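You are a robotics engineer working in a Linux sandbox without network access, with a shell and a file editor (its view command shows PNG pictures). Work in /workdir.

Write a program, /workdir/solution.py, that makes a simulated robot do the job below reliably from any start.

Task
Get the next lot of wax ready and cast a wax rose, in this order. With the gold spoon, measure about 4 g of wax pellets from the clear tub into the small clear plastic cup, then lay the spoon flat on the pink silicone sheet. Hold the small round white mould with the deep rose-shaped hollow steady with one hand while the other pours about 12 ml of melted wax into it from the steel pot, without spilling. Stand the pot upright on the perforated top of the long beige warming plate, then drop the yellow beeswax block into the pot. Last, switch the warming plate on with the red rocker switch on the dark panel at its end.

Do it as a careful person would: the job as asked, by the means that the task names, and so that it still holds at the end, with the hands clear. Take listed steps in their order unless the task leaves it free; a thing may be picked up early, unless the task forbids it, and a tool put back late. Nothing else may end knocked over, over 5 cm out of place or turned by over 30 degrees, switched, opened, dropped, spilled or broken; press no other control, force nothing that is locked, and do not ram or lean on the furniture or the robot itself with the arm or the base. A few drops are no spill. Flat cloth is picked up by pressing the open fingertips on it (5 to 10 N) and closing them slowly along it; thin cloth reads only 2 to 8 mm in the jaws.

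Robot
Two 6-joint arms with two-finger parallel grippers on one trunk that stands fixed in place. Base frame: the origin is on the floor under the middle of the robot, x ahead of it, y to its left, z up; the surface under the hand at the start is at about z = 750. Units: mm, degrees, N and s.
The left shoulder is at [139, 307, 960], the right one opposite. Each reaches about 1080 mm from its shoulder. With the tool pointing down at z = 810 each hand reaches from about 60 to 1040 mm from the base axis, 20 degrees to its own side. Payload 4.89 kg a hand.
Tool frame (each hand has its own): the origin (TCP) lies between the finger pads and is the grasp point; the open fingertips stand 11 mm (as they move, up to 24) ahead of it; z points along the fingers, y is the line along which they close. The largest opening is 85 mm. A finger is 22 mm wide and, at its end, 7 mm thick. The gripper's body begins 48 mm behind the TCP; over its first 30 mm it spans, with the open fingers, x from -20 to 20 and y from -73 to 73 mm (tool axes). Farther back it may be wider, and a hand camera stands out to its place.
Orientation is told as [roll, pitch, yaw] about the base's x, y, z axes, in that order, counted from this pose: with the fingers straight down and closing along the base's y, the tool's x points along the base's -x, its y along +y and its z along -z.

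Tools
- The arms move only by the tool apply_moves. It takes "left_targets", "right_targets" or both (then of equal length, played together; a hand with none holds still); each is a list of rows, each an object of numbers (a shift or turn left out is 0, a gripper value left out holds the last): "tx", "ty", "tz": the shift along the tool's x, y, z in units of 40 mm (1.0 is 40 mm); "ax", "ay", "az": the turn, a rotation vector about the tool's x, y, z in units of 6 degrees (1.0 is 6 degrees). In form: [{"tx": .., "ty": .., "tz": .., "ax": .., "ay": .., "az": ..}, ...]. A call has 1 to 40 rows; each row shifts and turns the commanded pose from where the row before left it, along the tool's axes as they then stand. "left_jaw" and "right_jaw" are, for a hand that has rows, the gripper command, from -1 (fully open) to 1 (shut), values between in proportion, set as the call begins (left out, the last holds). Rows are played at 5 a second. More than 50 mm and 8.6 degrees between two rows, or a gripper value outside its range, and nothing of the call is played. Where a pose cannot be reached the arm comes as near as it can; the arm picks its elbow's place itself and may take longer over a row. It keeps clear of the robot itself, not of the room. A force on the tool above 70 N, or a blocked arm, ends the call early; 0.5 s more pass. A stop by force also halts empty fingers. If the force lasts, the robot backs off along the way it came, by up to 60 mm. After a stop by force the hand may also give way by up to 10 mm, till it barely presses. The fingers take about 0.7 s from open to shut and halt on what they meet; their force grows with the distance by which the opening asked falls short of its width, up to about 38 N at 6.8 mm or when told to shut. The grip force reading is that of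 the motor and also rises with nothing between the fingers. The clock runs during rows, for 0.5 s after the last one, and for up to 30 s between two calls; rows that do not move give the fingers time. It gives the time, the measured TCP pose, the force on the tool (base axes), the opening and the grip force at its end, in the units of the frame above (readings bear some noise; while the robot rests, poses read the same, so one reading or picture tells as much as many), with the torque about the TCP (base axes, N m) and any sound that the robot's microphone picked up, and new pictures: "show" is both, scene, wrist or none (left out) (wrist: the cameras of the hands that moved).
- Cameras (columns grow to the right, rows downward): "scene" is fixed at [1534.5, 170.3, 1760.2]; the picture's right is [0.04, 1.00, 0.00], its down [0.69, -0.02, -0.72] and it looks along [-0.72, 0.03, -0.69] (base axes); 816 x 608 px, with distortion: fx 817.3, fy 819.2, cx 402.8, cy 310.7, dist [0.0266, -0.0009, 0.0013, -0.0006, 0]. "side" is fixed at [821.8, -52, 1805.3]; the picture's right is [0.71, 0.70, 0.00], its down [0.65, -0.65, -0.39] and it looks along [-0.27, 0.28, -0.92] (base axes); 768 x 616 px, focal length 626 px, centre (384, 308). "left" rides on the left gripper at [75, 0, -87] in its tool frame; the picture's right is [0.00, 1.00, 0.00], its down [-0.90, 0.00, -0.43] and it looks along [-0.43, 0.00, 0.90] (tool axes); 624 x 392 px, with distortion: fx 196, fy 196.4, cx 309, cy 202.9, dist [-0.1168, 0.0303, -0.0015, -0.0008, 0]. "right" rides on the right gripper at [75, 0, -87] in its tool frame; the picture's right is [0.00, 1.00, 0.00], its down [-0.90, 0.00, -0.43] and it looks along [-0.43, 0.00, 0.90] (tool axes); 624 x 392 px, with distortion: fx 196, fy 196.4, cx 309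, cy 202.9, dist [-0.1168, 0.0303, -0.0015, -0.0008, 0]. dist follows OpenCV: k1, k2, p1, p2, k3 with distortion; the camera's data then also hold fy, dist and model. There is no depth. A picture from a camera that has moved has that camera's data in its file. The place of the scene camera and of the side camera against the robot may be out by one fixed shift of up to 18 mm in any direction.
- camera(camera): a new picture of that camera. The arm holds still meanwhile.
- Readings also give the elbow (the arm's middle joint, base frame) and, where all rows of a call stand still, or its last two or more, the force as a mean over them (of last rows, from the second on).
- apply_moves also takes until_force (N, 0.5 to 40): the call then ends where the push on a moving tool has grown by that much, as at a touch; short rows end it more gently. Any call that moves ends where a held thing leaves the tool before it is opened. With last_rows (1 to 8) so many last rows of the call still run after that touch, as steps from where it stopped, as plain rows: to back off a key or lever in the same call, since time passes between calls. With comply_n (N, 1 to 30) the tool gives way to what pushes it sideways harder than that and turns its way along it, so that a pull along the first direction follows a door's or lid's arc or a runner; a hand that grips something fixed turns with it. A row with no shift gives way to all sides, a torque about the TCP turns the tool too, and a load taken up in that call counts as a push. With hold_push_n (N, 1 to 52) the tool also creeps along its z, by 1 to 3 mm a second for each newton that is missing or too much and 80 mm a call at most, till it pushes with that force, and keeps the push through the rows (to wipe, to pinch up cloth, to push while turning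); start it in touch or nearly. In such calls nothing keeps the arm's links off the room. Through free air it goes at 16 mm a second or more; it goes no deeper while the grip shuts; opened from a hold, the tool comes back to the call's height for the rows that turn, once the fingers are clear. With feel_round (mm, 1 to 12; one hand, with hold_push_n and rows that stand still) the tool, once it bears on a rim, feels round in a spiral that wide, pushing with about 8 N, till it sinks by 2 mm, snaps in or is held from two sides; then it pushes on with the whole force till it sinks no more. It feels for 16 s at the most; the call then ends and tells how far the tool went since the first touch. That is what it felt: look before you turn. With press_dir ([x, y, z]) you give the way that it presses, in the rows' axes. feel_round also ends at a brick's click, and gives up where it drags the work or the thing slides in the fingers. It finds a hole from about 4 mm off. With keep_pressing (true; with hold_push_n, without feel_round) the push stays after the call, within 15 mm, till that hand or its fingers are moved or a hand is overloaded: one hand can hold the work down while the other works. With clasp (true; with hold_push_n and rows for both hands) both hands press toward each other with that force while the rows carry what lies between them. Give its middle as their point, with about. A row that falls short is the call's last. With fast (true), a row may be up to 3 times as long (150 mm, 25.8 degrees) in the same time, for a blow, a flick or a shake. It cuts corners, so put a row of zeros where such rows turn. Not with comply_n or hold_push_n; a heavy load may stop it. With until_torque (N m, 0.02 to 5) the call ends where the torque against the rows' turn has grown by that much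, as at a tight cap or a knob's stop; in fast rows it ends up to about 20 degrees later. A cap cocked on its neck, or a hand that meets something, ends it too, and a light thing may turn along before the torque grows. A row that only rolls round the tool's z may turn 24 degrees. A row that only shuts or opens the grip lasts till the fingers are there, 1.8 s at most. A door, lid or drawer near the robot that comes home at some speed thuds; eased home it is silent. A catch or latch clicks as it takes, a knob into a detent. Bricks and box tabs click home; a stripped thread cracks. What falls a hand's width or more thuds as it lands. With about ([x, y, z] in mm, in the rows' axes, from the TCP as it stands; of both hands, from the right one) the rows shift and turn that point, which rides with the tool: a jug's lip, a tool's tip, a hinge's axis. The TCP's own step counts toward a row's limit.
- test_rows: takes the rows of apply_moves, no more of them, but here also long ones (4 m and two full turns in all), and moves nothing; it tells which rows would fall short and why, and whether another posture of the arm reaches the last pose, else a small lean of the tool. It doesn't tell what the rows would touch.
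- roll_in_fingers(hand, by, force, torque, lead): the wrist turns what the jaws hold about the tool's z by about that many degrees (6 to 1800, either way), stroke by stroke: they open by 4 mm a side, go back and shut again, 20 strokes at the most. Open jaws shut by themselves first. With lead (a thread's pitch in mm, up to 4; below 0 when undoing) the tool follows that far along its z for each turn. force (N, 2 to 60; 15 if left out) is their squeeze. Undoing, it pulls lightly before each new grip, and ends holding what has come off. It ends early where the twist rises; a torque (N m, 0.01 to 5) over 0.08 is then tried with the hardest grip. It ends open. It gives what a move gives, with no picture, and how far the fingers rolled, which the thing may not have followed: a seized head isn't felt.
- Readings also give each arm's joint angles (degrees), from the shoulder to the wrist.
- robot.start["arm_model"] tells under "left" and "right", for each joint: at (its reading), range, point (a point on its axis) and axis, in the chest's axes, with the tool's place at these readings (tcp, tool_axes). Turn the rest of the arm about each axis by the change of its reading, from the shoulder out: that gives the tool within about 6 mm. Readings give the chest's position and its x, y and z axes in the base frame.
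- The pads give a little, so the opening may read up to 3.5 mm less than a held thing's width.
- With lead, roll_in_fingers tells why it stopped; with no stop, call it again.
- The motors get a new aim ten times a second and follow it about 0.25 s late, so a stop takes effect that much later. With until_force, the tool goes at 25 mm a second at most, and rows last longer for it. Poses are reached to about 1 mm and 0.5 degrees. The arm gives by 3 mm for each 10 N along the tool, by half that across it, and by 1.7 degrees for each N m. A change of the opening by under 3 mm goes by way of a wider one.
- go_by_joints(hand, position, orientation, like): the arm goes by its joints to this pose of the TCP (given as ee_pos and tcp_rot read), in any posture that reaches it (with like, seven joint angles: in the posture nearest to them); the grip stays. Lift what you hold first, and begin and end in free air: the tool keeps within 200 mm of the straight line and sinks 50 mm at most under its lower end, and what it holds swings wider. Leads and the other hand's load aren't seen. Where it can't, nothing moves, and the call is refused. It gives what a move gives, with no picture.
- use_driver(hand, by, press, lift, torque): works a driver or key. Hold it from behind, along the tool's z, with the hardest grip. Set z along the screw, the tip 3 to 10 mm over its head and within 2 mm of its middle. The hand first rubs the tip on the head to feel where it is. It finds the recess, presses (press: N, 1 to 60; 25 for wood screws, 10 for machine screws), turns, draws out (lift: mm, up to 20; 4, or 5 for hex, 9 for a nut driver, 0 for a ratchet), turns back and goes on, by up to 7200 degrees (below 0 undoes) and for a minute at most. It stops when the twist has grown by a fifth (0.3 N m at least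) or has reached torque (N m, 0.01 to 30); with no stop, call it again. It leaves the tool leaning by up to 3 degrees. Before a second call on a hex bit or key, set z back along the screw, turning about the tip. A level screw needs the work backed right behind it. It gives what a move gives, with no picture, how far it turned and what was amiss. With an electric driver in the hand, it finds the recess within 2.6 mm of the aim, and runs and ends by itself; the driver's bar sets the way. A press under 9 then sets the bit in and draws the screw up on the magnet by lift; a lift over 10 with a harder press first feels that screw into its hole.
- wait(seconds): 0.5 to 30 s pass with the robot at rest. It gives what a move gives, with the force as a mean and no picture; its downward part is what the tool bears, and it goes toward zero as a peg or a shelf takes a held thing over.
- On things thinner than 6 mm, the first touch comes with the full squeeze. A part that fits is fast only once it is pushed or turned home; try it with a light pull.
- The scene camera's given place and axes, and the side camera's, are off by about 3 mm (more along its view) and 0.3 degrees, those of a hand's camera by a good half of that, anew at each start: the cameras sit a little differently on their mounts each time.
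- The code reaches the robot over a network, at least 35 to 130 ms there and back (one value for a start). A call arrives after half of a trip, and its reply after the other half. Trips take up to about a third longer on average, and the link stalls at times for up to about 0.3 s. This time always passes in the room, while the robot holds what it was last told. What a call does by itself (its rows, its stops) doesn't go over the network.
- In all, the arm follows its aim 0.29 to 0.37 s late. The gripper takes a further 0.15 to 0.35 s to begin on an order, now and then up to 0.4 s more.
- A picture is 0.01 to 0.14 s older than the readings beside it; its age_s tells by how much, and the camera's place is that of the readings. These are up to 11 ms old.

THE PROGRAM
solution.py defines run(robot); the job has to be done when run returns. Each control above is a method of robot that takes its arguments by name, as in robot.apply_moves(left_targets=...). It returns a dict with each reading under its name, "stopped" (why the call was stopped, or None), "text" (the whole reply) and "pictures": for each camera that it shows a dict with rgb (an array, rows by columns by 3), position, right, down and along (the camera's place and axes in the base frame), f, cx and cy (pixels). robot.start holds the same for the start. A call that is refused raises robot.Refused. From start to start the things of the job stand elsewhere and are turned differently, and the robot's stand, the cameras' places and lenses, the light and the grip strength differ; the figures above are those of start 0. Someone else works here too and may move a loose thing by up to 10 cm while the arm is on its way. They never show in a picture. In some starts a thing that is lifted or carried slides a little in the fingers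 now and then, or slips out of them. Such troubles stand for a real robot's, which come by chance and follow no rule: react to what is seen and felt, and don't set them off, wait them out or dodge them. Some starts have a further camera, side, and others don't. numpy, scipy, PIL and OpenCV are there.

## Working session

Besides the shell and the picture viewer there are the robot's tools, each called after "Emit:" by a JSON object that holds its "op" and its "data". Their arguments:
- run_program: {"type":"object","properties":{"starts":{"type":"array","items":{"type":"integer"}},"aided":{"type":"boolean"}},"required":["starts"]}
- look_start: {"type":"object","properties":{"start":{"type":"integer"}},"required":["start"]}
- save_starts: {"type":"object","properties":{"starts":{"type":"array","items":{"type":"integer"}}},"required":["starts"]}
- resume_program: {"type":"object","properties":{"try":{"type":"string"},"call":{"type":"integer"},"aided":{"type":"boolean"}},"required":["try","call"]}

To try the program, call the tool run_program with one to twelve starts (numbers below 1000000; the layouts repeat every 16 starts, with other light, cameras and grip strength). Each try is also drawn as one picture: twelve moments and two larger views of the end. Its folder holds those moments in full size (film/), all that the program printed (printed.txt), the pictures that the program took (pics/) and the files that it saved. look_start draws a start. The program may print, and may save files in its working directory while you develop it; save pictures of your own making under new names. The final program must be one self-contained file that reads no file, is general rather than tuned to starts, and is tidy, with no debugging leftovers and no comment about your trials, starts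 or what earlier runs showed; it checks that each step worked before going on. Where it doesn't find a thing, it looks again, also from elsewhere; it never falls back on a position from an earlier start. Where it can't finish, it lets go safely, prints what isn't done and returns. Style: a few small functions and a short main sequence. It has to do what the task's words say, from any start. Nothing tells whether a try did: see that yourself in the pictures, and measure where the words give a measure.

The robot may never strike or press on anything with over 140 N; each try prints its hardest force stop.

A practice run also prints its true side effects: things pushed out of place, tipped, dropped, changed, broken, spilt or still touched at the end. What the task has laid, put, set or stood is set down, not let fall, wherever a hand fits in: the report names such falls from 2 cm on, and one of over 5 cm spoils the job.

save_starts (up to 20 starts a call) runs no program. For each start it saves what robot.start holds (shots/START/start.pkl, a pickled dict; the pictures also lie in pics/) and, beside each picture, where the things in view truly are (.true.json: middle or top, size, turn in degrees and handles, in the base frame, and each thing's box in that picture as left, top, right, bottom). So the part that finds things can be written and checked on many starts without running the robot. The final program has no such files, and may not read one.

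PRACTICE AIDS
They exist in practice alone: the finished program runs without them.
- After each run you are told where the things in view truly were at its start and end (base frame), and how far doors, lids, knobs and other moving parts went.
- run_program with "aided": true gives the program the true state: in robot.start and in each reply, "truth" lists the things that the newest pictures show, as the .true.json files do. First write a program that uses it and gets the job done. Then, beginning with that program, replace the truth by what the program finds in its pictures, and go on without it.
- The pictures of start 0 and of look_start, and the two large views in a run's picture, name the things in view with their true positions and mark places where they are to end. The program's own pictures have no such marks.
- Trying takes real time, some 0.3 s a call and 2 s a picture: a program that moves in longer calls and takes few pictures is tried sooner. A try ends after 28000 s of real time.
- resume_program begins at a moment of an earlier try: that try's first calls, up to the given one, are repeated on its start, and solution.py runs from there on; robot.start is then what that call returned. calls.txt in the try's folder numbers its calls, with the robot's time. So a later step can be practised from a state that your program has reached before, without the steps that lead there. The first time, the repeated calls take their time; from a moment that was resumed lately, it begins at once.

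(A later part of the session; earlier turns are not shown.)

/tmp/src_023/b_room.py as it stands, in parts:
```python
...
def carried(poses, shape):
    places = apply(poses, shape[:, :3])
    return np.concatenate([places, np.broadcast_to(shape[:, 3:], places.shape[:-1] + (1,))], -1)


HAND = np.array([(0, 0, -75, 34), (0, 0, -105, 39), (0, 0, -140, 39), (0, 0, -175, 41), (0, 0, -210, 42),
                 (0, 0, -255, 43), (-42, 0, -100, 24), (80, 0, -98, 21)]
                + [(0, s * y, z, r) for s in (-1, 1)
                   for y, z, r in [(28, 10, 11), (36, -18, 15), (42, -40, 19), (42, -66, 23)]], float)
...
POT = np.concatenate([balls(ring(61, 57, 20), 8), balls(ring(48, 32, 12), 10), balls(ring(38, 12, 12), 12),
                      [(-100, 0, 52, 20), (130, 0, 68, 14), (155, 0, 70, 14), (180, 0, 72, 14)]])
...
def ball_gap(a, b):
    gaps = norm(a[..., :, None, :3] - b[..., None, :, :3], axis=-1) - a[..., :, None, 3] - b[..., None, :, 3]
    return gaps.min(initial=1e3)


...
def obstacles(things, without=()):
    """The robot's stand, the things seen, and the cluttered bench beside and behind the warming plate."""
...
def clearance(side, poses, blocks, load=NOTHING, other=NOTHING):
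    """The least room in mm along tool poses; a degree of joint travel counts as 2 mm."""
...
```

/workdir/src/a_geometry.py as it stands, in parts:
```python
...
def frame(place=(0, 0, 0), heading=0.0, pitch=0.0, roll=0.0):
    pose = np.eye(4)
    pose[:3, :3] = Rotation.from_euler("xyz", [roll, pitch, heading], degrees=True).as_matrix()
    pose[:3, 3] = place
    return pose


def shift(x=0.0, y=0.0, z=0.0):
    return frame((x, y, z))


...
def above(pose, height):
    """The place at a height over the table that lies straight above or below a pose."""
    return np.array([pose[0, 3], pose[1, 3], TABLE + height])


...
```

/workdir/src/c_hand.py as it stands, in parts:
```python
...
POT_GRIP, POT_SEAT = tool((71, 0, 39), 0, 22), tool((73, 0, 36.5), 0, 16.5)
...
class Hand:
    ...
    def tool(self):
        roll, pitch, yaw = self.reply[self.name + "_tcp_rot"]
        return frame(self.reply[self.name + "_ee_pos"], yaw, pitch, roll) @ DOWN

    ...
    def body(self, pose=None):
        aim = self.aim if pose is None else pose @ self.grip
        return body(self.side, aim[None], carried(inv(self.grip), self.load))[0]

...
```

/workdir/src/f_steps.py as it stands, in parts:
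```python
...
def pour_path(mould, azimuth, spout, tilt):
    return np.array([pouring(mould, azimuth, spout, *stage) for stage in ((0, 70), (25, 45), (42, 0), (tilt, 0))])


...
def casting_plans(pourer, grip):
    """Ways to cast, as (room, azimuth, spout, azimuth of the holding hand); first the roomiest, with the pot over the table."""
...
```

Emit:
{"op": "run_program", "data": {"starts": [226,228,229,230,231,232,233,234], "aided": true}}

```text
start 226: the program ran to its end; ended at 286 s after 101 calls; force stops 0; side effects: none; picture: runs/029_start226/film.png
truly, at the start (base frame, mm): gold wax spoon middle [467.0, 523.0, 753.0], turned 16.0 degrees; tub of wax pellets middle [468.0, 388.0, 785.0], turned -161.0 degrees; small weighing cup middle [353.0, 162.0, 773.0], turned 35.0 degrees; pink silicone mould sheet middle [800.0, 475.0, 754.0], turned -89.0 degrees; steel melting pot middle [379.0, -126.0, 788.0], turned 98.0 degrees; white rose mould middle [579.0, -167.0, 768.0], turned -179.0 degrees; warming plate top top [727.0, 247.0, 859.0], turned -90.0 degrees; yellow beeswax block middle [308.0, 317.0, 758.0], turned 10.0 degrees; red warming plate switch middle [787.0, 412.0, 781.0], turned to -10.0 degrees (shut -10.0, open 10.0); fan button middle [754.0, 41.0, 779.0], slid to -0.0 (shut 0.0, open 2.0); warming plate minus key middle [677.0, 407.0, 781.0], slid to -0.0 (shut 0.0, open 2.0); warming plate plus key middle [702.0, 408.0, 781.0], slid to -0.0 (shut 0.0, open 2.0); blue hand fan middle [775.0, 47.0, 768.0], turned -74.0 degrees; warming plate cord middle [649.0, -240.0, 757.0]; white wax petal middle [691.0, 621.0, 771.0], turned -73.0 degrees; fan rotor middle [823.0, 61.0, 768.0], turned to 0.0 degrees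 (shut 0.0, open 360.0)
truly, at the end (base frame, mm): gold wax spoon middle [467.0, 523.0, 753.0], turned 16.0 degrees; tub of wax pellets middle [468.0, 388.0, 785.0], turned -161.0 degrees; small weighing cup middle [353.0, 162.0, 773.0], turned 35.0 degrees; pink silicone mould sheet middle [800.0, 475.0, 754.0], turned -89.0 degrees; steel melting pot middle [462.0, -105.0, 788.0], turned 82.0 degrees; white rose mould middle [579.0, -167.0, 768.0], turned -179.0 degrees; warming plate top top [727.0, 247.0, 859.0], turned -90.0 degrees; yellow beeswax block middle [308.0, 317.0, 758.0], turned 10.0 degrees; red warming plate switch middle [787.0, 412.0, 781.0], turned to -10.0 degrees (shut -10.0, open 10.0); warming plate minus key middle [677.0, 407.0, 781.0], slid to -0.0 (shut 0.0, open 2.0); warming plate plus key middle [702.0, 408.0, 781.0], slid to -0.0 (shut 0.0, open 2.0); warming plate plug middle [723.0, -558.0, 807.0], turned -90.0 degrees; dial middle [750.0, -390.0, 798.0], turned to 0.0 degrees (shut 0.0, open 355.0); warming plate cord middle [649.0, -240.0, 757.0]; warming plate middle [738.0, 263.0, 804.0], turned -88.0 degrees; kitchen timer middle [750.0, -390.0, 767.0], turned -90.0 degrees
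truly, parts that move: red warming plate switch turns from -10 (shut) to 10 (open) degrees: -10 at the start, -10 to -10 on the way, -10 at the end; fan button slides from 0 (shut) to 2 (open) mm: -0 at the start, -0 to -0 on the way, -0 at the end; warming plate minus key slides from 0 (shut) to 2 (open) mm: -0 at the start, -0 to -0 on the way, -0 at the end; warming plate plus key slides from 0 (shut) to 2 (open) mm: -0 at the start, -0 to -0 on the way, -0 at the end; fan rotor turns from 0 (shut) to 360 (open) degrees: 0 at the start, 0 to 0 on the way, 0 at the end; dial turns from 0 (shut) to 355 (open) degrees: 0 at the start, 0 to 0 on the way, 0 at the end; ring clamp screw turns from 0 (shut) to 360 (open) degrees: 0 at the start, 0 to 0 on the way, 0 at the end; microscope carriage slides from 0 (shut) to 85 (open) mm: 0.1 at the start, 0.1 to 0.1 on the way, 0.1 at the end
mould
11.3 ml of wax are in the mould

start 228: the program ran to its end; ended at 205 s after 91 calls; force stops 0; side effects: none; picture: runs/029_start228/film.png
truly, at the start (base frame, mm): gold wax spoon middle [386.0, 240.0, 752.0], turned -160.0 degrees; tub of wax pellets middle [502.0, 519.0, 785.0], turned -132.0 degrees; small weighing cup middle [633.0, 211.0, 773.0], turned 123.0 degrees; pink silicone mould sheet middle [850.0, 475.0, 754.0], turned -89.0 degrees; steel melting pot middle [561.0, -44.0, 788.0], turned -97.0 degrees; white rose mould middle [429.0, -312.0, 768.0], turned -104.0 degrees; warming plate top top [777.0, 247.0, 859.0], turned -90.0 degrees; yellow beeswax block middle [363.0, 147.0, 758.0], turned 56.0 degrees; red warming plate switch middle [837.0, 412.0, 781.0], turned to -10.0 degrees (shut -10.0, open 10.0); fan button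 middle [804.0, 41.0, 779.0], slid to -0.0 (shut 0.0, open 2.0); blue hand fan middle [825.0, 47.0, 768.0], turned -74.0 degrees; warming plate cord middle [699.0, -240.0, 757.0]; fan rotor middle [873.0, 61.0, 768.0], turned to 0.0 degrees (shut 0.0, open 360.0); warming plate middle [788.0, 263.0, 804.0], turned -88.0 degrees
truly, at the end (base frame, mm): gold wax spoon middle [386.0, 240.0, 752.0], turned -160.0 degrees; tub of wax pellets middle [502.0, 519.0, 785.0], turned -132.0 degrees; small weighing cup middle [633.0, 211.0, 773.0], turned 123.0 degrees; pink silicone mould sheet middle [850.0, 475.0, 754.0], turned -89.0 degrees; steel melting pot middle [584.0, -7.0, 788.0], turned -100.0 degrees; white rose mould middle [429.0, -312.0, 768.0], turned -104.0 degrees; warming plate top top [777.0, 247.0, 859.0], turned -90.0 degrees; yellow beeswax block middle [363.0, 147.0, 758.0], turned 56.0 degrees; red warming plate switch middle [837.0, 412.0, 781.0], turned to -10.0 degrees (shut -10.0, open 10.0); warming plate plug middle [773.0, -558.0, 807.0], turned -90.0 degrees; dial middle [800.0, -390.0, 798.0], turned to 0.0 degrees (shut 0.0, open 355.0); warming plate cord middle [699.0, -240.0, 757.0]; warming plate middle [788.0, 263.0, 804.0], turned -88.0 degrees
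truly, parts that move: red warming plate switch turns from -10 (shut) to 10 (open) degrees: -10 at the start, -10 to -10 on the way, -10 at the end; fan button slides from 0 (shut) to 2 (open) mm: -0 at the start, -0 to -0 on the way, -0 at the end; fan rotor turns from 0 (shut) to 360 (open) degrees: 0 at the start, 0 to 0 on the way, 0 at the end; dial turns from 0 (shut) to 355 (open) degrees: 0 at the start, 0 to 0 on the way, 0 at the end; ring clamp screw turns from 0 (shut) to 360 (open) degrees: 0 at the start, 0 to 0 on the way, 0 at the end; microscope carriage slides from 0 (shut) to 85 (open) mm: 0.1 at the start, 0.1 to 0.1 on the way, 0.1 at the end; sprung tweezer leaf turns from 0 (shut) to 6 (open) degrees: -0 at the start, -0 to -0 on the way, -0 at the end
mould
cast_rose: the left hand has no room to pour
cast_rose: the right hand has no room to pour
cast_rose: the right hand has no room to pour
cast_rose: the right hand has no room to pour
cast_rose: the right hand has no room to pour
Not done: cast

start 229: the program ran to its end; ended at 244 s after 88 calls; force stops 0; side effects: none; picture: runs/029_start229/film.png
truly, at the start (base frame, mm): gold wax spoon middle [548.0, 517.0, 753.0], turned 42.0 degrees; tub of wax pellets middle [557.0, 308.0, 785.0], turned -74.0 degrees; small weighing cup middle [508.0, 184.0, 773.0], turned -155.0 degrees; pink silicone mould sheet middle [850.0, 475.0, 754.0], turned -89.0 degrees; steel melting pot middle [500.0, -90.0, 788.0], turned -90.0 degrees; white rose mould middle [364.0, -251.0, 768.0], turned -128.0 degrees; warming plate top top [777.0, 247.0, 859.0], turned -90.0 degrees; yellow beeswax block middle [366.0, 108.0, 758.0], turned -130.0 degrees; red warming plate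 switch middle [837.0, 412.0, 781.0], turned to -10.0 degrees (shut -10.0, open 10.0); fan button middle [804.0, 41.0, 779.0], slid to -0.0 (shut 0.0, open 2.0); warming plate cord middle [699.0, -240.0, 757.0]; blue hand fan middle [825.0, 47.0, 768.0], turned -74.0 degrees; warming plate minus key middle [727.0, 407.0, 781.0], slid to -0.0 (shut 0.0, open 2.0); warming plate plus key middle [752.0, 408.0, 781.0], slid to -0.0 (shut 0.0, open 2.0); fan rotor middle [873.0, 61.0, 768.0], turned to 0.0 degrees (shut 0.0, open 360.0); warming plate middle [788.0, 263.0, 804.0], turned -88.0 degrees
truly, at the end (base frame, mm): gold wax spoon middle [548.0, 517.0, 753.0], turned 42.0 degrees; tub of wax pellets middle [557.0, 308.0, 785.0], turned -74.0 degrees; small weighing cup middle [508.0, 184.0, 773.0], turned -155.0 degrees; pink silicone mould sheet middle [850.0, 475.0, 754.0], turned -89.0 degrees; steel melting pot middle [465.0, -31.0, 788.0], turned 49.0 degrees; white rose mould middle [363.0, -251.0, 768.0], turned -128.0 degrees; warming plate top top [777.0, 247.0, 859.0], turned -90.0 degrees; yellow beeswax block middle [366.0, 108.0, 758.0], turned -130.0 degrees; red warming plate switch middle [837.0, 412.0, 781.0], turned to -10.0 degrees (shut -10.0, open 10.0); warming plate minus key middle [727.0, 407.0, 781.0], slid to -0.0 (shut 0.0, open 2.0); warming plate plus key middle [752.0, 408.0, 781.0], slid to -0.0 (shut 0.0, open 2.0); warming plate plug middle [773.0, -558.0, 807.0], turned -90.0 degrees; dial middle [800.0, -390.0, 798.0], turned to 0.0 degrees (shut 0.0, open 355.0); warming plate cord middle [699.0, -240.0, 757.0]; warming plate middle [788.0, 263.0, 804.0], turned -88.0 degrees; kitchen timer middle [800.0, -390.0, 767.0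], turned -90.0 degrees
truly, parts that move: red warming plate switch turns from -10 (shut) to 10 (open) degrees: -10 at the start, -10 to -10 on the way, -10 at the end; fan button slides from 0 (shut) to 2 (open) mm: -0 at the start, -0 to -0 on the way, -0 at the end; warming plate minus key slides from 0 (shut) to 2 (open) mm: -0 at the start, -0 to -0 on the way, -0 at the end; warming plate plus key slides from 0 (shut) to 2 (open) mm: -0 at the start, -0 to -0 on the way, -0 at the end; fan rotor turns from 0 (shut) to 360 (open) degrees: 0 at the start, 0 to 0 on the way, 0 at the end; dial turns from 0 (shut) to 355 (open) degrees: 0 at the start, 0 to 0 on the way, 0 at the end; ring clamp screw turns from 0 (shut) to 360 (open) degrees: 0 at the start, 0 to 0 on the way, 0 at the end; microscope carriage slides from 0 (shut) to 85 (open) mm: 0.1 at the start, 0.1 to 0.1 on the way, 0.1 at the end
mould
11.3 ml of wax are in the mould

start 230: the program ran to its end; ended at 121 s after 50 calls; force stops 0; side effects: none; picture: runs/029_start230/film.png
truly, at the start (base frame, mm): gold wax spoon middle [349.0, 208.0, 753.0], turned 91.0 degrees; tub of wax pellets middle [533.0, 591.0, 785.0], turned -13.0 degrees; small weighing cup middle [623.0, 143.0, 773.0], turned -114.0 degrees; pink silicone mould sheet middle [850.0, 525.0, 754.0], turned -89.0 degrees; steel melting pot middle [505.0, -38.0, 788.0], turned -180.0 degrees; white rose mould middle [614.0, -264.0, 768.0], turned -58.0 degrees; warming plate top top [777.0, 297.0, 859.0], turned -90.0 degrees; yellow beeswax block middle [509.0, 221.0, 758.0], turned -104.0 degrees; red warming plate switch middle [837.0, 462.0, 781.0], turned to -10.0 degrees (shut -10.0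, open 10.0); warming plate cord middle [699.0, -190.0, 757.0]; fan button middle [804.0, 91.0, 779.0], slid to -0.0 (shut 0.0, open 2.0); warming plate middle [788.0, 313.0, 804.0], turned -88.0 degrees; white wax petal middle [741.0, 671.0, 771.0], turned -73.0 degrees; white petal veiner middle [741.0, 671.0, 760.0], turned -73.0 degrees; blue hand fan middle [825.0, 97.0, 768.0], turned -74.0 degrees; orange modelling tool middle [817.0, 638.0, 760.0], turned -132.0 degrees
truly, at the end (base frame, mm): gold wax spoon middle [349.0, 208.0, 753.0], turned 91.0 degrees; tub of wax pellets middle [533.0, 591.0, 785.0], turned -13.0 degrees; small weighing cup middle [623.0, 143.0, 773.0], turned -114.0 degrees; pink silicone mould sheet middle [850.0, 525.0, 754.0], turned -89.0 degrees; steel melting pot middle [772.0, 256.0, 897.0], turned -105.0 degrees; white rose mould middle [614.0, -264.0, 768.0], turned -58.0 degrees; warming plate top top [777.0, 297.0, 859.0], turned -90.0 degrees; yellow beeswax block middle [780.0, 293.0, 871.0], turned -105.0 degrees; red warming plate switch middle [837.0, 462.0, 781.0], turned to -10.0 degrees (shut -10.0, open 10.0); warming plate plug middle [773.0, -508.0, 807.0], turned -90.0 degrees; warming plate middle [788.0, 313.0, 804.0], turned -88.0 degrees; dial middle [800.0, -340.0, 798.0], turned to 0.0 degrees (shut 0.0, open 355.0)
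truly, parts that move: red warming plate switch turns from -10 (shut) to 10 (open) degrees: -10 at the start, -10 to -10 on the way, -10 at the end; fan button slides from 0 (shut) to 2 (open) mm: -0 at the start, -0 to -0 on the way, -0 at the end; dial turns from 0 (shut) to 355 (open) degrees: 0 at the start, 0 to 0 on the way, 0 at the end; ring clamp screw turns from 0 (shut) to 360 (open) degrees: 0 at the start, 0 to 0 on the way, 0 at the end; microscope carriage slides from 0 (shut) to 85 (open) mm: 0.1 at the start, 0.1 to 0.1 on the way, 0.1 at the end; sprung tweezer leaf turns from 0 (shut) to 6 (open) degrees: -0 at the start, -0 to -0 on the way, -0 at the end; fan rotor turns from 0 (shut) to 360 (open) degrees: 0 at the start, 0 to 0 on the way, 0 at the end
block0
drop_block: the block slipped out of the left hand

start 231: the program ran to its end; ended at 126 s after 51 calls; force stops 0; side effects: none; picture: runs/029_start231/film.png
truly, at the start (base frame, mm): gold wax spoon middle [498.0, 470.0, 753.0], turned 167.0 degrees; tub of wax pellets middle [587.0, 590.0, 785.0], turned -156.0 degrees; small weighing cup middle [616.0, 173.0, 773.0], turned 26.0 degrees; pink silicone mould sheet middle [850.0, 525.0, 754.0], turned -89.0 degrees; steel melting pot middle [459.0, 41.0, 788.0], turned 178.0 degrees; white rose mould middle [418.0, -266.0, 768.0], turned 138.0 degrees; warming plate top top [777.0, 297.0, 859.0], turned -90.0 degrees; yellow beeswax block middle [354.0, 169.0, 758.0], turned 75.0 degrees; warming plate cord middle [699.0, -190.0, 757.0]; fan button middle [804.0, 91.0, 779.0], slid to -0.0 (shut 0.0, open 2.0); blue hand fan middle [825.0, 97.0, 768.0], turned -74.0 degrees; dial middle [800.0, -340.0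, 798.0], turned to 0.0 degrees (shut 0.0, open 355.0)
truly, at the end (base frame, mm): gold wax spoon middle [498.0, 470.0, 753.0], turned 167.0 degrees; tub of wax pellets middle [587.0, 590.0, 785.0], turned -156.0 degrees; small weighing cup middle [616.0, 173.0, 773.0], turned 26.0 degrees; pink silicone mould sheet middle [850.0, 525.0, 754.0], turned -89.0 degrees; steel melting pot middle [743.0, 274.0, 897.0], turned -149.0 degrees; white rose mould middle [418.0, -266.0, 768.0], turned 138.0 degrees; warming plate top top [777.0, 297.0, 859.0], turned -90.0 degrees; yellow beeswax block middle [775.0, 293.0, 871.0], turned 75.0 degrees; warming plate plug middle [773.0, -508.0, 807.0], turned -90.0 degrees; warming plate middle [788.0, 313.0, 804.0], turned -88.0 degrees; dial middle [800.0, -340.0, 798.0], turned to 0.0 degrees (shut 0.0, open 355.0)
truly, parts that move: fan button slides from 0 (shut) to 2 (open) mm: -0 at the start, -0 to -0 on the way, -0 at the end; dial turns from 0 (shut) to 355 (open) degrees: 0 at the start, 0 to 0 on the way, 0 at the end; ring clamp screw turns from 0 (shut) to 360 (open) degrees: 0 at the start, 0 to 0 on the way, 0 at the end; microscope carriage slides from 0 (shut) to 85 (open) mm: 0.1 at the start, 0.1 to 0.1 on the way, 0.1 at the end; sprung tweezer leaf turns from 0 (shut) to 6 (open) degrees: -0 at the start, -0 to -0 on the way, -0 at the end; fan rotor turns from 0 (shut) to 360 (open) degrees: 0 at the start, 0 to 0 on the way, 0 at the end
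block1
drop_block: the block slipped out of the left hand

start 232: the program ran to its end; ended at 125 s after 51 calls; force stops 0; side effects: none; picture: runs/029_start232/film.png
truly, at the start (base frame, mm): gold wax spoon middle [456.0, 447.0, 753.0], turned 164.0 degrees; tub of wax pellets middle [668.0, 461.0, 785.0], turned -10.0 degrees; small weighing cup middle [500.0, 334.0, 773.0], turned -112.0 degrees; pink silicone mould sheet middle [900.0, 475.0, 754.0], turned -89.0 degrees; steel melting pot middle [550.0, -90.0, 788.0], turned -90.0 degrees; white rose mould middle [582.0, -318.0, 768.0], turned 9.0 degrees; warming plate top top [827.0, 247.0, 859.0], turned -90.0 degrees; yellow beeswax block middle [602.0, 217.0, 758.0], turned -84.0 degrees; red warming plate switch middle [887.0, 412.0, 781.0], turned to -10.0 degrees (shut -10.0, open 10.0); white wax petal middle [791.0, 621.0, 771.0], turned -73.0 degrees; white petal veiner middle [791.0, 621.0, 760.0], turned -73.0 degrees; warming plate cord middle [749.0, -240.0, 757.0]; orange modelling tool middle [867.0, 588.0, 760.0], turned -132.0 degrees; warming plate middle [838.0, 263.0, 804.0], turned -88.0 degrees; fan button middle [854.0, 41.0, 779.0], slid to -0.0 (shut 0.0, open 2.0); hot plate knob middle [835.0, 688.0, 773.0], turned to 0.0 degrees (shut 0.0, open 240.0)
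truly, at the end (base frame, mm): gold wax spoon middle [456.0, 447.0, 753.0], turned 164.0 degrees; tub of wax pellets middle [668.0, 461.0, 785.0], turned -10.0 degrees; small weighing cup middle [500.0, 334.0, 773.0], turned -112.0 degrees; pink silicone mould sheet middle [900.0, 475.0, 754.0], turned -89.0 degrees; steel melting pot middle [837.0, 205.0, 897.0], turned -96.0 degrees; white rose mould middle [582.0, -318.0, 768.0], turned 9.0 degrees; warming plate top top [827.0, 247.0, 859.0], turned -90.0 degrees; yellow beeswax block middle [842.0, 243.0, 871.0], turned -80.0 degrees; red warming plate switch middle [887.0, 412.0, 781.0], turned to -10.0 degrees (shut -10.0, open 10.0)
truly, parts that move: red warming plate switch turns from -10 (shut) to 10 (open) degrees: -10 at the start, -10 to -10 on the way, -10 at the end; fan button slides from 0 (shut) to 2 (open) mm: -0 at the start, -0 to -0 on the way, -0 at the end; hot plate knob turns from 0 (shut) to 240 (open) degrees: 0 at the start, 0 to 0 on the way, 0 at the end; dial turns from 0 (shut) to 355 (open) degrees: 0 at the start, 0 to 0 on the way, 0 at the end; ring clamp screw turns from 0 (shut) to 360 (open) degrees: 0 at the start, 0 to 0 on the way, 0 at the end; microscope carriage slides from 0 (shut) to 85 (open) mm: 0.1 at the start, 0.1 to 0.1 on the way, 0.1 at the end; sprung tweezer leaf turns from 0 (shut) to 6 (open) degrees: -0 at the start, -0 to -0 on the way, -0 at the end; fan rotor turns from 0 (shut) to 360 (open) degrees: 0 at the start, 0 to 0 on the way, 0 at the end
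block2
drop_block: the block slipped out of the left hand

start 233: the program ran to its end; ended at 142 s after 56 calls; force stops 0; side effects: none; picture: runs/029_start233/film.png
truly, at the start (base frame, mm): gold wax spoon middle [657.0, 249.0, 753.0], turned -50.0 degrees; tub of wax pellets middle [634.0, 517.0, 785.0], turned -137.0 degrees; small weighing cup middle [652.0, 121.0, 773.0], turned -27.0 degrees; pink silicone mould sheet middle [900.0, 475.0, 754.0], turned -89.0 degrees; steel melting pot middle [601.0, -236.0, 788.0], turned 111.0 degrees; white rose mould middle [407.0, -284.0, 768.0], turned -177.0 degrees; warming plate top top [827.0, 247.0, 859.0], turned -90.0 degrees; yellow beeswax block middle [438.0, 245.0, 758.0], turned -101.0 degrees; red warming plate switch middle [887.0, 412.0, 781.0], turned to -10.0 degrees (shut -10.0, open 10.0); warming plate middle [838.0, 263.0, 804.0], turned -88.0 degrees; warming plate cord middle [749.0, -240.0, 757.0]; fan button middle [854.0, 41.0, 779.0], slid to -0.0 (shut 0.0, open 2.0); blue hand fan middle [875.0, 47.0, 768.0], turned -74.0 degrees; white wax petal middle [791.0, 621.0, 771.0], turned -73.0 degrees; white petal veiner middle [791.0, 621.0, 760.0], turned -73.0 degrees; fan rotor middle [923.0, 61.0, 768.0], turned to 0.0 degrees (shut 0.0, open 360.0)
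truly, at the end (base frame, mm): gold wax spoon middle [900.0, 475.0, 761.0], turned 167.0 degrees; tub of wax pellets middle [636.0, 515.0, 785.0], turned -137.0 degrees; small weighing cup middle [652.0, 121.0, 773.0], turned -27.0 degrees; pink silicone mould sheet middle [900.0, 475.0, 754.0], turned -89.0 degrees; steel melting pot middle [601.0, -236.0, 788.0], turned 111.0 degrees; white rose mould middle [407.0, -284.0, 768.0], turned -177.0 degrees; warming plate top top [827.0, 247.0, 859.0], turned -90.0 degrees; yellow beeswax block middle [438.0, 245.0, 758.0], turned -101.0 degrees; red warming plate switch middle [887.0, 412.0, 781.0], turned to -10.0 degrees (shut -10.0, open 10.0); warming plate minus key middle [777.0, 407.0, 781.0], slid to -0.0 (shut 0.0, open 2.0); warming plate plus key middle [802.0, 408.0, 781.0], slid to -0.0 (shut 0.0, open 2.0)
truly, parts that move: red warming plate switch turns from -10 (shut) to 10 (open) degrees: -10 at the start, -10 to -10 on the way, -10 at the end; fan button slides from 0 (shut) to 2 (open) mm: -0 at the start, -0 to -0 on the way, -0 at the end; fan rotor turns from 0 (shut) to 360 (open) degrees: 0 at the start, 0 to 0 on the way, 0 at the end; dial turns from 0 (shut) to 355 (open) degrees: 0 at the start, 0 to 0 on the way, 0 at the end; ring clamp screw turns from 0 (shut) to 360 (open) degrees: 0 at the start, 0 to 0 on the way, 0 at the end; microscope carriage slides from 0 (shut) to 85 (open) mm: 0.1 at the start, 0.1 to 0.1 on the way, 0.1 at the end; sprung tweezer leaf turns from 0 (shut) to 6 (open) degrees: -0 at the start, -0 to -0 on the way, -0 at the end; hot plate knob turns from 0 (shut) to 240 (open) degrees: 0 at the start, 0 to 0 on the way, 0 at the end
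spoon1
one_scoop: the spoon slipped out of the left hand
took 1.3235555555555556

start 234: the program ran to its end; ended at 140 s after 56 calls; force stops 0; side effects: none; picture: runs/029_start234/film.png
truly, at the start (base frame, mm): gold wax spoon middle [490.0, 263.0, 753.0], turned 144.0 degrees; tub of wax pellets middle [467.0, 514.0, 785.0], turned 170.0 degrees; small weighing cup middle [598.0, 424.0, 773.0], turned 154.0 degrees; pink silicone mould sheet middle [800.0, 475.0, 754.0], turned -89.0 degrees; steel melting pot middle [519.0, 25.0, 788.0], turned 94.0 degrees; white rose mould middle [434.0, -336.0, 768.0], turned -44.0 degrees; warming plate top top [727.0, 247.0, 859.0], turned -90.0 degrees; yellow beeswax block middle [326.0, -108.0, 758.0], turned 62.0 degrees; red warming plate switch middle [787.0, 412.0, 781.0], turned to -10.0 degrees (shut -10.0, open 10.0); fan button middle [754.0, 41.0, 779.0], slid to -0.0 (shut 0.0, open 2.0); warming plate minus key middle [677.0, 407.0, 781.0], slid to -0.0 (shut 0.0, open 2.0); warming plate plus key middle [702.0, 408.0, 781.0], slid to -0.0 (shut 0.0, open 2.0); blue hand fan middle [775.0, 47.0, 768.0], turned -74.0 degrees; warming plate cord middle [649.0, -240.0, 757.0]; fan rotor middle [823.0, 61.0, 768.0], turned to 0.0 degrees (shut 0.0, open 360.0); white wax petal middle [691.0, 621.0, 771.0], turned -73.0 degrees
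truly, at the end (base frame, mm): gold wax spoon middle [798.0, 475.0, 761.0], turned 0.0 degrees; tub of wax pellets middle [467.0, 516.0, 785.0], turned 172.0 degrees; small weighing cup middle [598.0, 424.0, 773.0], turned 154.0 degrees; pink silicone mould sheet middle [800.0, 475.0, 754.0], turned -89.0 degrees; steel melting pot middle [519.0, 25.0, 788.0], turned 94.0 degrees; white rose mould middle [434.0, -336.0, 768.0], turned -44.0 degrees; warming plate top top [727.0, 247.0, 859.0], turned -90.0 degrees; yellow beeswax block middle [326.0, -108.0, 758.0], turned 62.0 degrees; red warming plate switch middle [787.0, 412.0, 781.0], turned to -10.0 degrees (shut -10.0, open 10.0); warming plate minus key middle [677.0, 407.0, 781.0], slid to -0.0 (shut 0.0, open 2.0); warming plate plus key middle [702.0, 408.0, 781.0], slid to -0.0 (shut 0.0, open 2.0); warming plate plug middle [723.0, -558.0, 807.0], turned -90.0 degrees; dial middle [750.0, -390.0, 798.0], turned to 0.0 degrees (shut 0.0, open 355.0); warming plate cord middle [649.0, -240.0, 757.0]; kitchen timer middle [750.0, -390.0, 767.0], turned -90.0 degrees; warming plate middle [738.0, 263.0, 804.0], turned -88.0 degrees
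truly, parts that move: red warming plate switch turns from -10 (shut) to 10 (open) degrees: -10 at the start, -10 to -10 on the way, -10 at the end; fan button slides from 0 (shut) to 2 (open) mm: -0 at the start, -0 to -0 on the way, -0 at the end; warming plate minus key slides from 0 (shut) to 2 (open) mm: -0 at the start, -0 to -0 on the way, -0 at the end; warming plate plus key slides from 0 (shut) to 2 (open) mm: -0 at the start, -0 to -0 on the way, -0 at the end; fan rotor turns from 0 (shut) to 360 (open) degrees: 0 at the start, 0 to 0 on the way, 0 at the end; dial turns from 0 (shut) to 355 (open) degrees: 0 at the start, 0 to 0 on the way, 0 at the end; ring clamp screw turns from 0 (shut) to 360 (open) degrees: 0 at the start, 0 to 0 on the way, 0 at the end; microscope carriage slides from 0 (shut) to 85 (open) mm: 0.1 at the start, 0.1 to 0.1 on the way, 0.1 at the end
spoon2
one_scoop: the spoon slipped out of the left hand
took 1.369185185185185
```

```bash
cd /workdir; grep -A3 "CORRUPT" runs/029_start228/log.txt | cut -c1-200; cat > /tmp/mmap.py <<'E'
import sys; sys.path.insert(0,'/workdir')
from dev.S import *
class H: pass
px=int(sys.argv[1])
print('plate x',px,' rows y, columns x',list(range(300,px-110,45)))
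for y in range(-450,60,45):
    row=[]
    for x in range(300,px-110,45):
        c=''
        for side in(-1,1):
            h=H(); h.side=side; h.things=dict(plate=frame((px,247,859)),mould=frame((x,y,750)))
            P=casting_plans(h,POT_SEAT); c+='%3s'%(round(P[0][0]) if P else '-')
        row.append(c)
    print('%5d'%y,' |'.join(row),flush=True)
E
(timeout 550 python /tmp/mmap.py 777 > /tmp/m1 & timeout 550 python /tmp/mmap.py 727 > /tmp/m2; wait); cat /tmp/m1 /tmp/m2
```

```text
>> CORRUPT [-93.56, -16.5, 0.0]
20 53.9 attempt/works/cast_rose/hold_mould/hold_mould/plan_casting/put_aside/travel/travel l 4 [555.8, -71.5, 831.7] [-0.7, 15.9, -97.4] F [0.1, -0.8, -2.3] w 34.0 14.6 
21 55.9 attempt/works/cast_rose/hold_mould/hold_mould/plan_casting/put_aside/set_down l 7 [556.7, -70.8, 799.0] [-0.7, 15.9, -97.4] F [-0.4, -0.1, -2.8] w 34.0 14.8 
22 58.6 attempt/works/cast_rose/hold_mould/hold_mould/plan_casting/put_aside/set_down l 22 [557.4, -71.4, 787.9] [-0.6, 16.1, -97.4] F [-0.1, -0.4, -2.8] w 34.0 14.3 ["stopped in row 11 (left hand): t
plate x 777  rows y, columns x [300, 345, 390, 435, 480, 525, 570, 615, 660]
 -450   -  - |  0  - |  3  9 |  9  - | 16  8 | 21  6 |  8  - |  -  - |  -  -
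 -405   -  - |  0  - |  0  5 |  9 19 | 16 21 | 21 21 | 11  1 |  -  - |  -  -
 -360   -  - |  -  - |  0  7 |  8 19 | 17 21 | 21 21 | 21  1 | 13  1 |  -  -
 -315   -  - |  -  2 |  0 12 | 10 19 | 17 19 | 21 21 | 21 12 | 19  0 |  -  -
 -270   -  0 |  -  6 |  4  7 | 10 19 | 19 19 | 21 21 | 21 19 | 17  4 |  -  -
 -225   -  0 |  -  6 |  5  8 | 12 15 | 19 19 | 21 21 | 21 21 |  9 15 |  -  1
 -180   -  0 |  2  6 |  5 13 | 19 19 | 20 20 | 21 21 | 21 21 | 19 19 |  2  1
 -135   0  0 |  3  6 |  9  9 | 21 19 | 21 21 | 21 21 | 21 21 | 21 19 | 11  1
  -90   3  2 |  8  7 | 14 21 | 21 21 | 21 21 | 21 21 | 21 21 | 21 19 | 13  -
  -45   5 12 | 10 21 | 21 21 | 21 21 | 21 21 | 21 21 | 21 21 | 21 21 |  4  -
    0  10 10 | 21 21 | 21 21 | 21 21 | 21 21 | 21 21 | 21 21 | 19 21 |  -  3
   45  12  5 | 21 10 | 21 21 | 21 21 | 21 21 | 21 21 | 21 21 | 13 21 |  -  3
plate x 727  rows y, columns x [300, 345, 390, 435, 480, 525, 570, 615]
 -450   -  - |  0  - |  5  9 | 17  - | 17  8 |  -  - |  -  - |  -  -
 -405   -  - |  0  - |  0  7 | 17 19 | 21 21 | 19  - |  5  - |  -  -
 -360   -  - |  -  - |  0 10 | 15 19 | 21 21 | 21  5 |  5  1 |  -  -
 -315   -  - |  -  2 |  0 12 | 19 19 | 21 21 | 21 16 | 12 12 |  -  -
 -270   -  0 |  -  8 |  6 11 | 19 19 | 21 21 | 21 19 | 11 12 |  -  -
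 -225   -  0 |  -  8 |  8 13 | 19 21 | 21 21 | 21 21 |  3 16 |  -  1
 -180   -  0 |  3  8 |  8 17 | 19 21 | 21 21 | 21 21 | 11 19 |  -  1
 -135   0  0 |  5  8 | 15 17 | 21 21 | 21 21 | 21 21 | 19 21 |  7  1
  -90   4  2 | 11  8 | 21 21 | 21 21 | 21 21 | 21 21 | 21 21 |  8  1
  -45   8 17 | 20 21 | 21 21 | 21 21 | 21 21 | 21 21 | 21 21 | 11  7
    0  18 18 | 21 21 | 21 21 | 21 21 | 21 21 | 21 21 | 20 21 |  5  -
   45  17  8 | 21 20 | 21 21 | 21 21 | 21 21 | 21 21 | 19 21 |  -  -
```

```bash
cd /workdir; cat > /tmp/mm2.py <<'E'
import sys; sys.path.insert(0,'/workdir')
from dev.S import *
def best(x,y,px,side,asides,lean):
    things=dict(plate=frame((px,247,859)),mould=frame((x,y,750))); blocks=obstacles(things,("mould","pot")); grip=POT_SEAT; load=carried(inv(grip),POT); out=[]; pr=[]
    def hp(az):
        hold=tool(above(things['mould'],23),az,lean)@shift(z=-5); return np.array([shift(z=45) @ hold @ shift(z=-65), shift(z=3) @ hold @ shift(z=-55), hold])
    hr={az:clearance(-side,hp(az),blocks) for az in range(0,360,5)}
    for spout,az in itertools.product((1,-1),range(0,360,10)):
        tools=pour_path(things['mould'],az,spout,58)@grip; room=clearance(side,tools,blocks,load)
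        if room>0:
            pr.append(spout*(az or 360)); B=body(side,tools).reshape(-1,4)
            for a in asides:
                if hr[(az+spout*a)%360]>0:
                    hold=hp(az+spout*a)
                    out.append((round(min(room,clearance(-side,hold,blocks,other=B),ball_gap(carried(hold[-1],HAND),carried(tools,load).reshape(-1,4))+15)),az,spout,a))
    return max(out,default=None),pr,[a for a in hr if hr[a]>0 and a%10==0]
for x,y,px in((335,-328,777),(345,-360,777),(310,-270,777),(660,-315,777),(660,-225,777),(615,-270,727)):
    for side in(-1,1):
        b=best(x,y,px,side,(-15,0,15,30,45,60),62); print(x,y,px,side,b)
        print('      wide',best(x,y,px,side,range(-45,91,15),62)[0],'lean50',best(x,y,px,side,range(-45,91,15),50)[0])
E
timeout 550 python /tmp/mm2.py | cut -c1-260
```

```text
335 -328 777 -1 ((-11, 60, 1, 0), [60, 70, 80, 90, 100, 110, 120, 170, 180, -220, -230, -240, -250, -260, -270, -280, -290, -300, -310, -320], [20, 30, 40, 50, 60])
      wide (-11, 60, 1, 0) lean50 (6, 60, 1, 45)
335 -328 777 1 (None, [130, 140, 150, 160, 170, 180], [0, 10, 20, 30, 40, 50, 60, 70, 260, 270, 280, 290, 300, 310, 320, 330, 340, 350])
      wide (6, 170, 1, 90) lean50 (-5, 180, 1, 90)
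345 -360 777 -1 ((-11, 60, 1, 0), [60, 70, 80, 90, 100, 110, 160, 170, 180, -210, -220, -230, -240, -250, -260, -270, -280, -290, -300, -310, -320, -330], [20, 30, 40, 50, 60])
      wide (-11, 60, 1, 0) lean50 (9, 60, 1, 45)
345 -360 777 1 (None, [140, 150, 160, 170, 180], [0, 10, 20, 30, 40, 50, 60, 70, 260, 270, 280, 290, 300, 310, 320, 330, 340, 350])
      wide (6, 170, 1, 90) lean50 (2, 180, 1, 75)
310 -270 777 -1 ((-20, 80, 1, -15), [80, 90, 100, 110, 120, 130, 180, 190, 200, -230, -240, -250, -260, -270, -280, -290, -300, -310], [0, 10, 20, 30, 40, 50, 60])
      wide (-20, 80, 1, -15) lean50 (2, 80, 1, 30)
310 -270 777 1 ((2, 310, -1, 30), [100, 110, 120, 130, 140, 150, 160, 170, 180, 190, -50, -310], [0, 10, 20, 30, 40, 50, 60, 70, 80, 90, 280, 290, 300, 310, 320, 330, 340, 350])
      wide (2, 310, -1, 30) lean50 (4, 100, 1, 45)
660 -315 777 -1 (None, [360, 10, 20, 30, 40, 50, 80, 100, 260, 290, 300, 310, 320, 330, 340, 350, -360, -10, -20, -30, -40, -50, -60, -100, -260, -270, -280, -290, -300, -310, -320, -330, -340, -350], [])
      wide None lean50 (9, 80, 1, 45)
660 -315 777 1 (None, [-20, -30, -50, -60], [230, 240, 250, 260, 270, 280])
      wide None lean50 (-5, 30, -1, 90)
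660 -225 777 -1 (None, [360, 10, 20, 30, 40, 50, 60, 70, 80, 90, 100, 260, 270, 300, 310, 320, 330, 340, 350, -360, -10, -20, -30, -40, -50, -60, -70, -100, -260, -270, -280, -290, -300, -310, -320, -330, -340, -350], [])
      wide None lean50 (9, 80, 1, 45)
660 -225 777 1 ((1, 260, 1, 15), [260, -10, -20, -30, -60, -70, -80, -90], [240, 250, 260, 270, 280])
      wide (3, 10, -1, 90) lean50 (2, 260, 1, 30)
615 -270 727 -1 (None, [360, 10, 20, 30, 40, 50, 60, 70, 80, 90, 100, 260, 290, 300, 310, 320, 330, 340, 350, -360, -10, -20, -30, -40, -50, -60, -70, -100, -260, -270, -280, -290, -300, -310, -320, -330, -340, -350], [])
      wide None lean50 (9, 70, 1, 45)
615 -270 727 1 (None, [-10, -20, -30, -50, -60, -70, -80], [230, 240, 250, 260, 270])
      wide None lean50 (-5, 20, -1, 90)
```

```bash
cd /workdir && cat mk.sh && wc -l src/*.py && ls runs | tail -5
```

```text
#!/bin/bash
cd /workdir; cat src/*.py > solution.py
if [ "$1" != final ]; then cat dev/log.py dev/trace.py "$@" >> solution.py; fi
python -m py_compile solution.py && wc -l solution.py
   93 src/a_geometry.py
  134 src/b_room.py
  120 src/c_hand.py
   94 src/d_sight.py
  215 src/e_find.py
  476 src/f_steps.py
 1132 total
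029_start230
029_start231
029_start232
029_start233
029_start234
```

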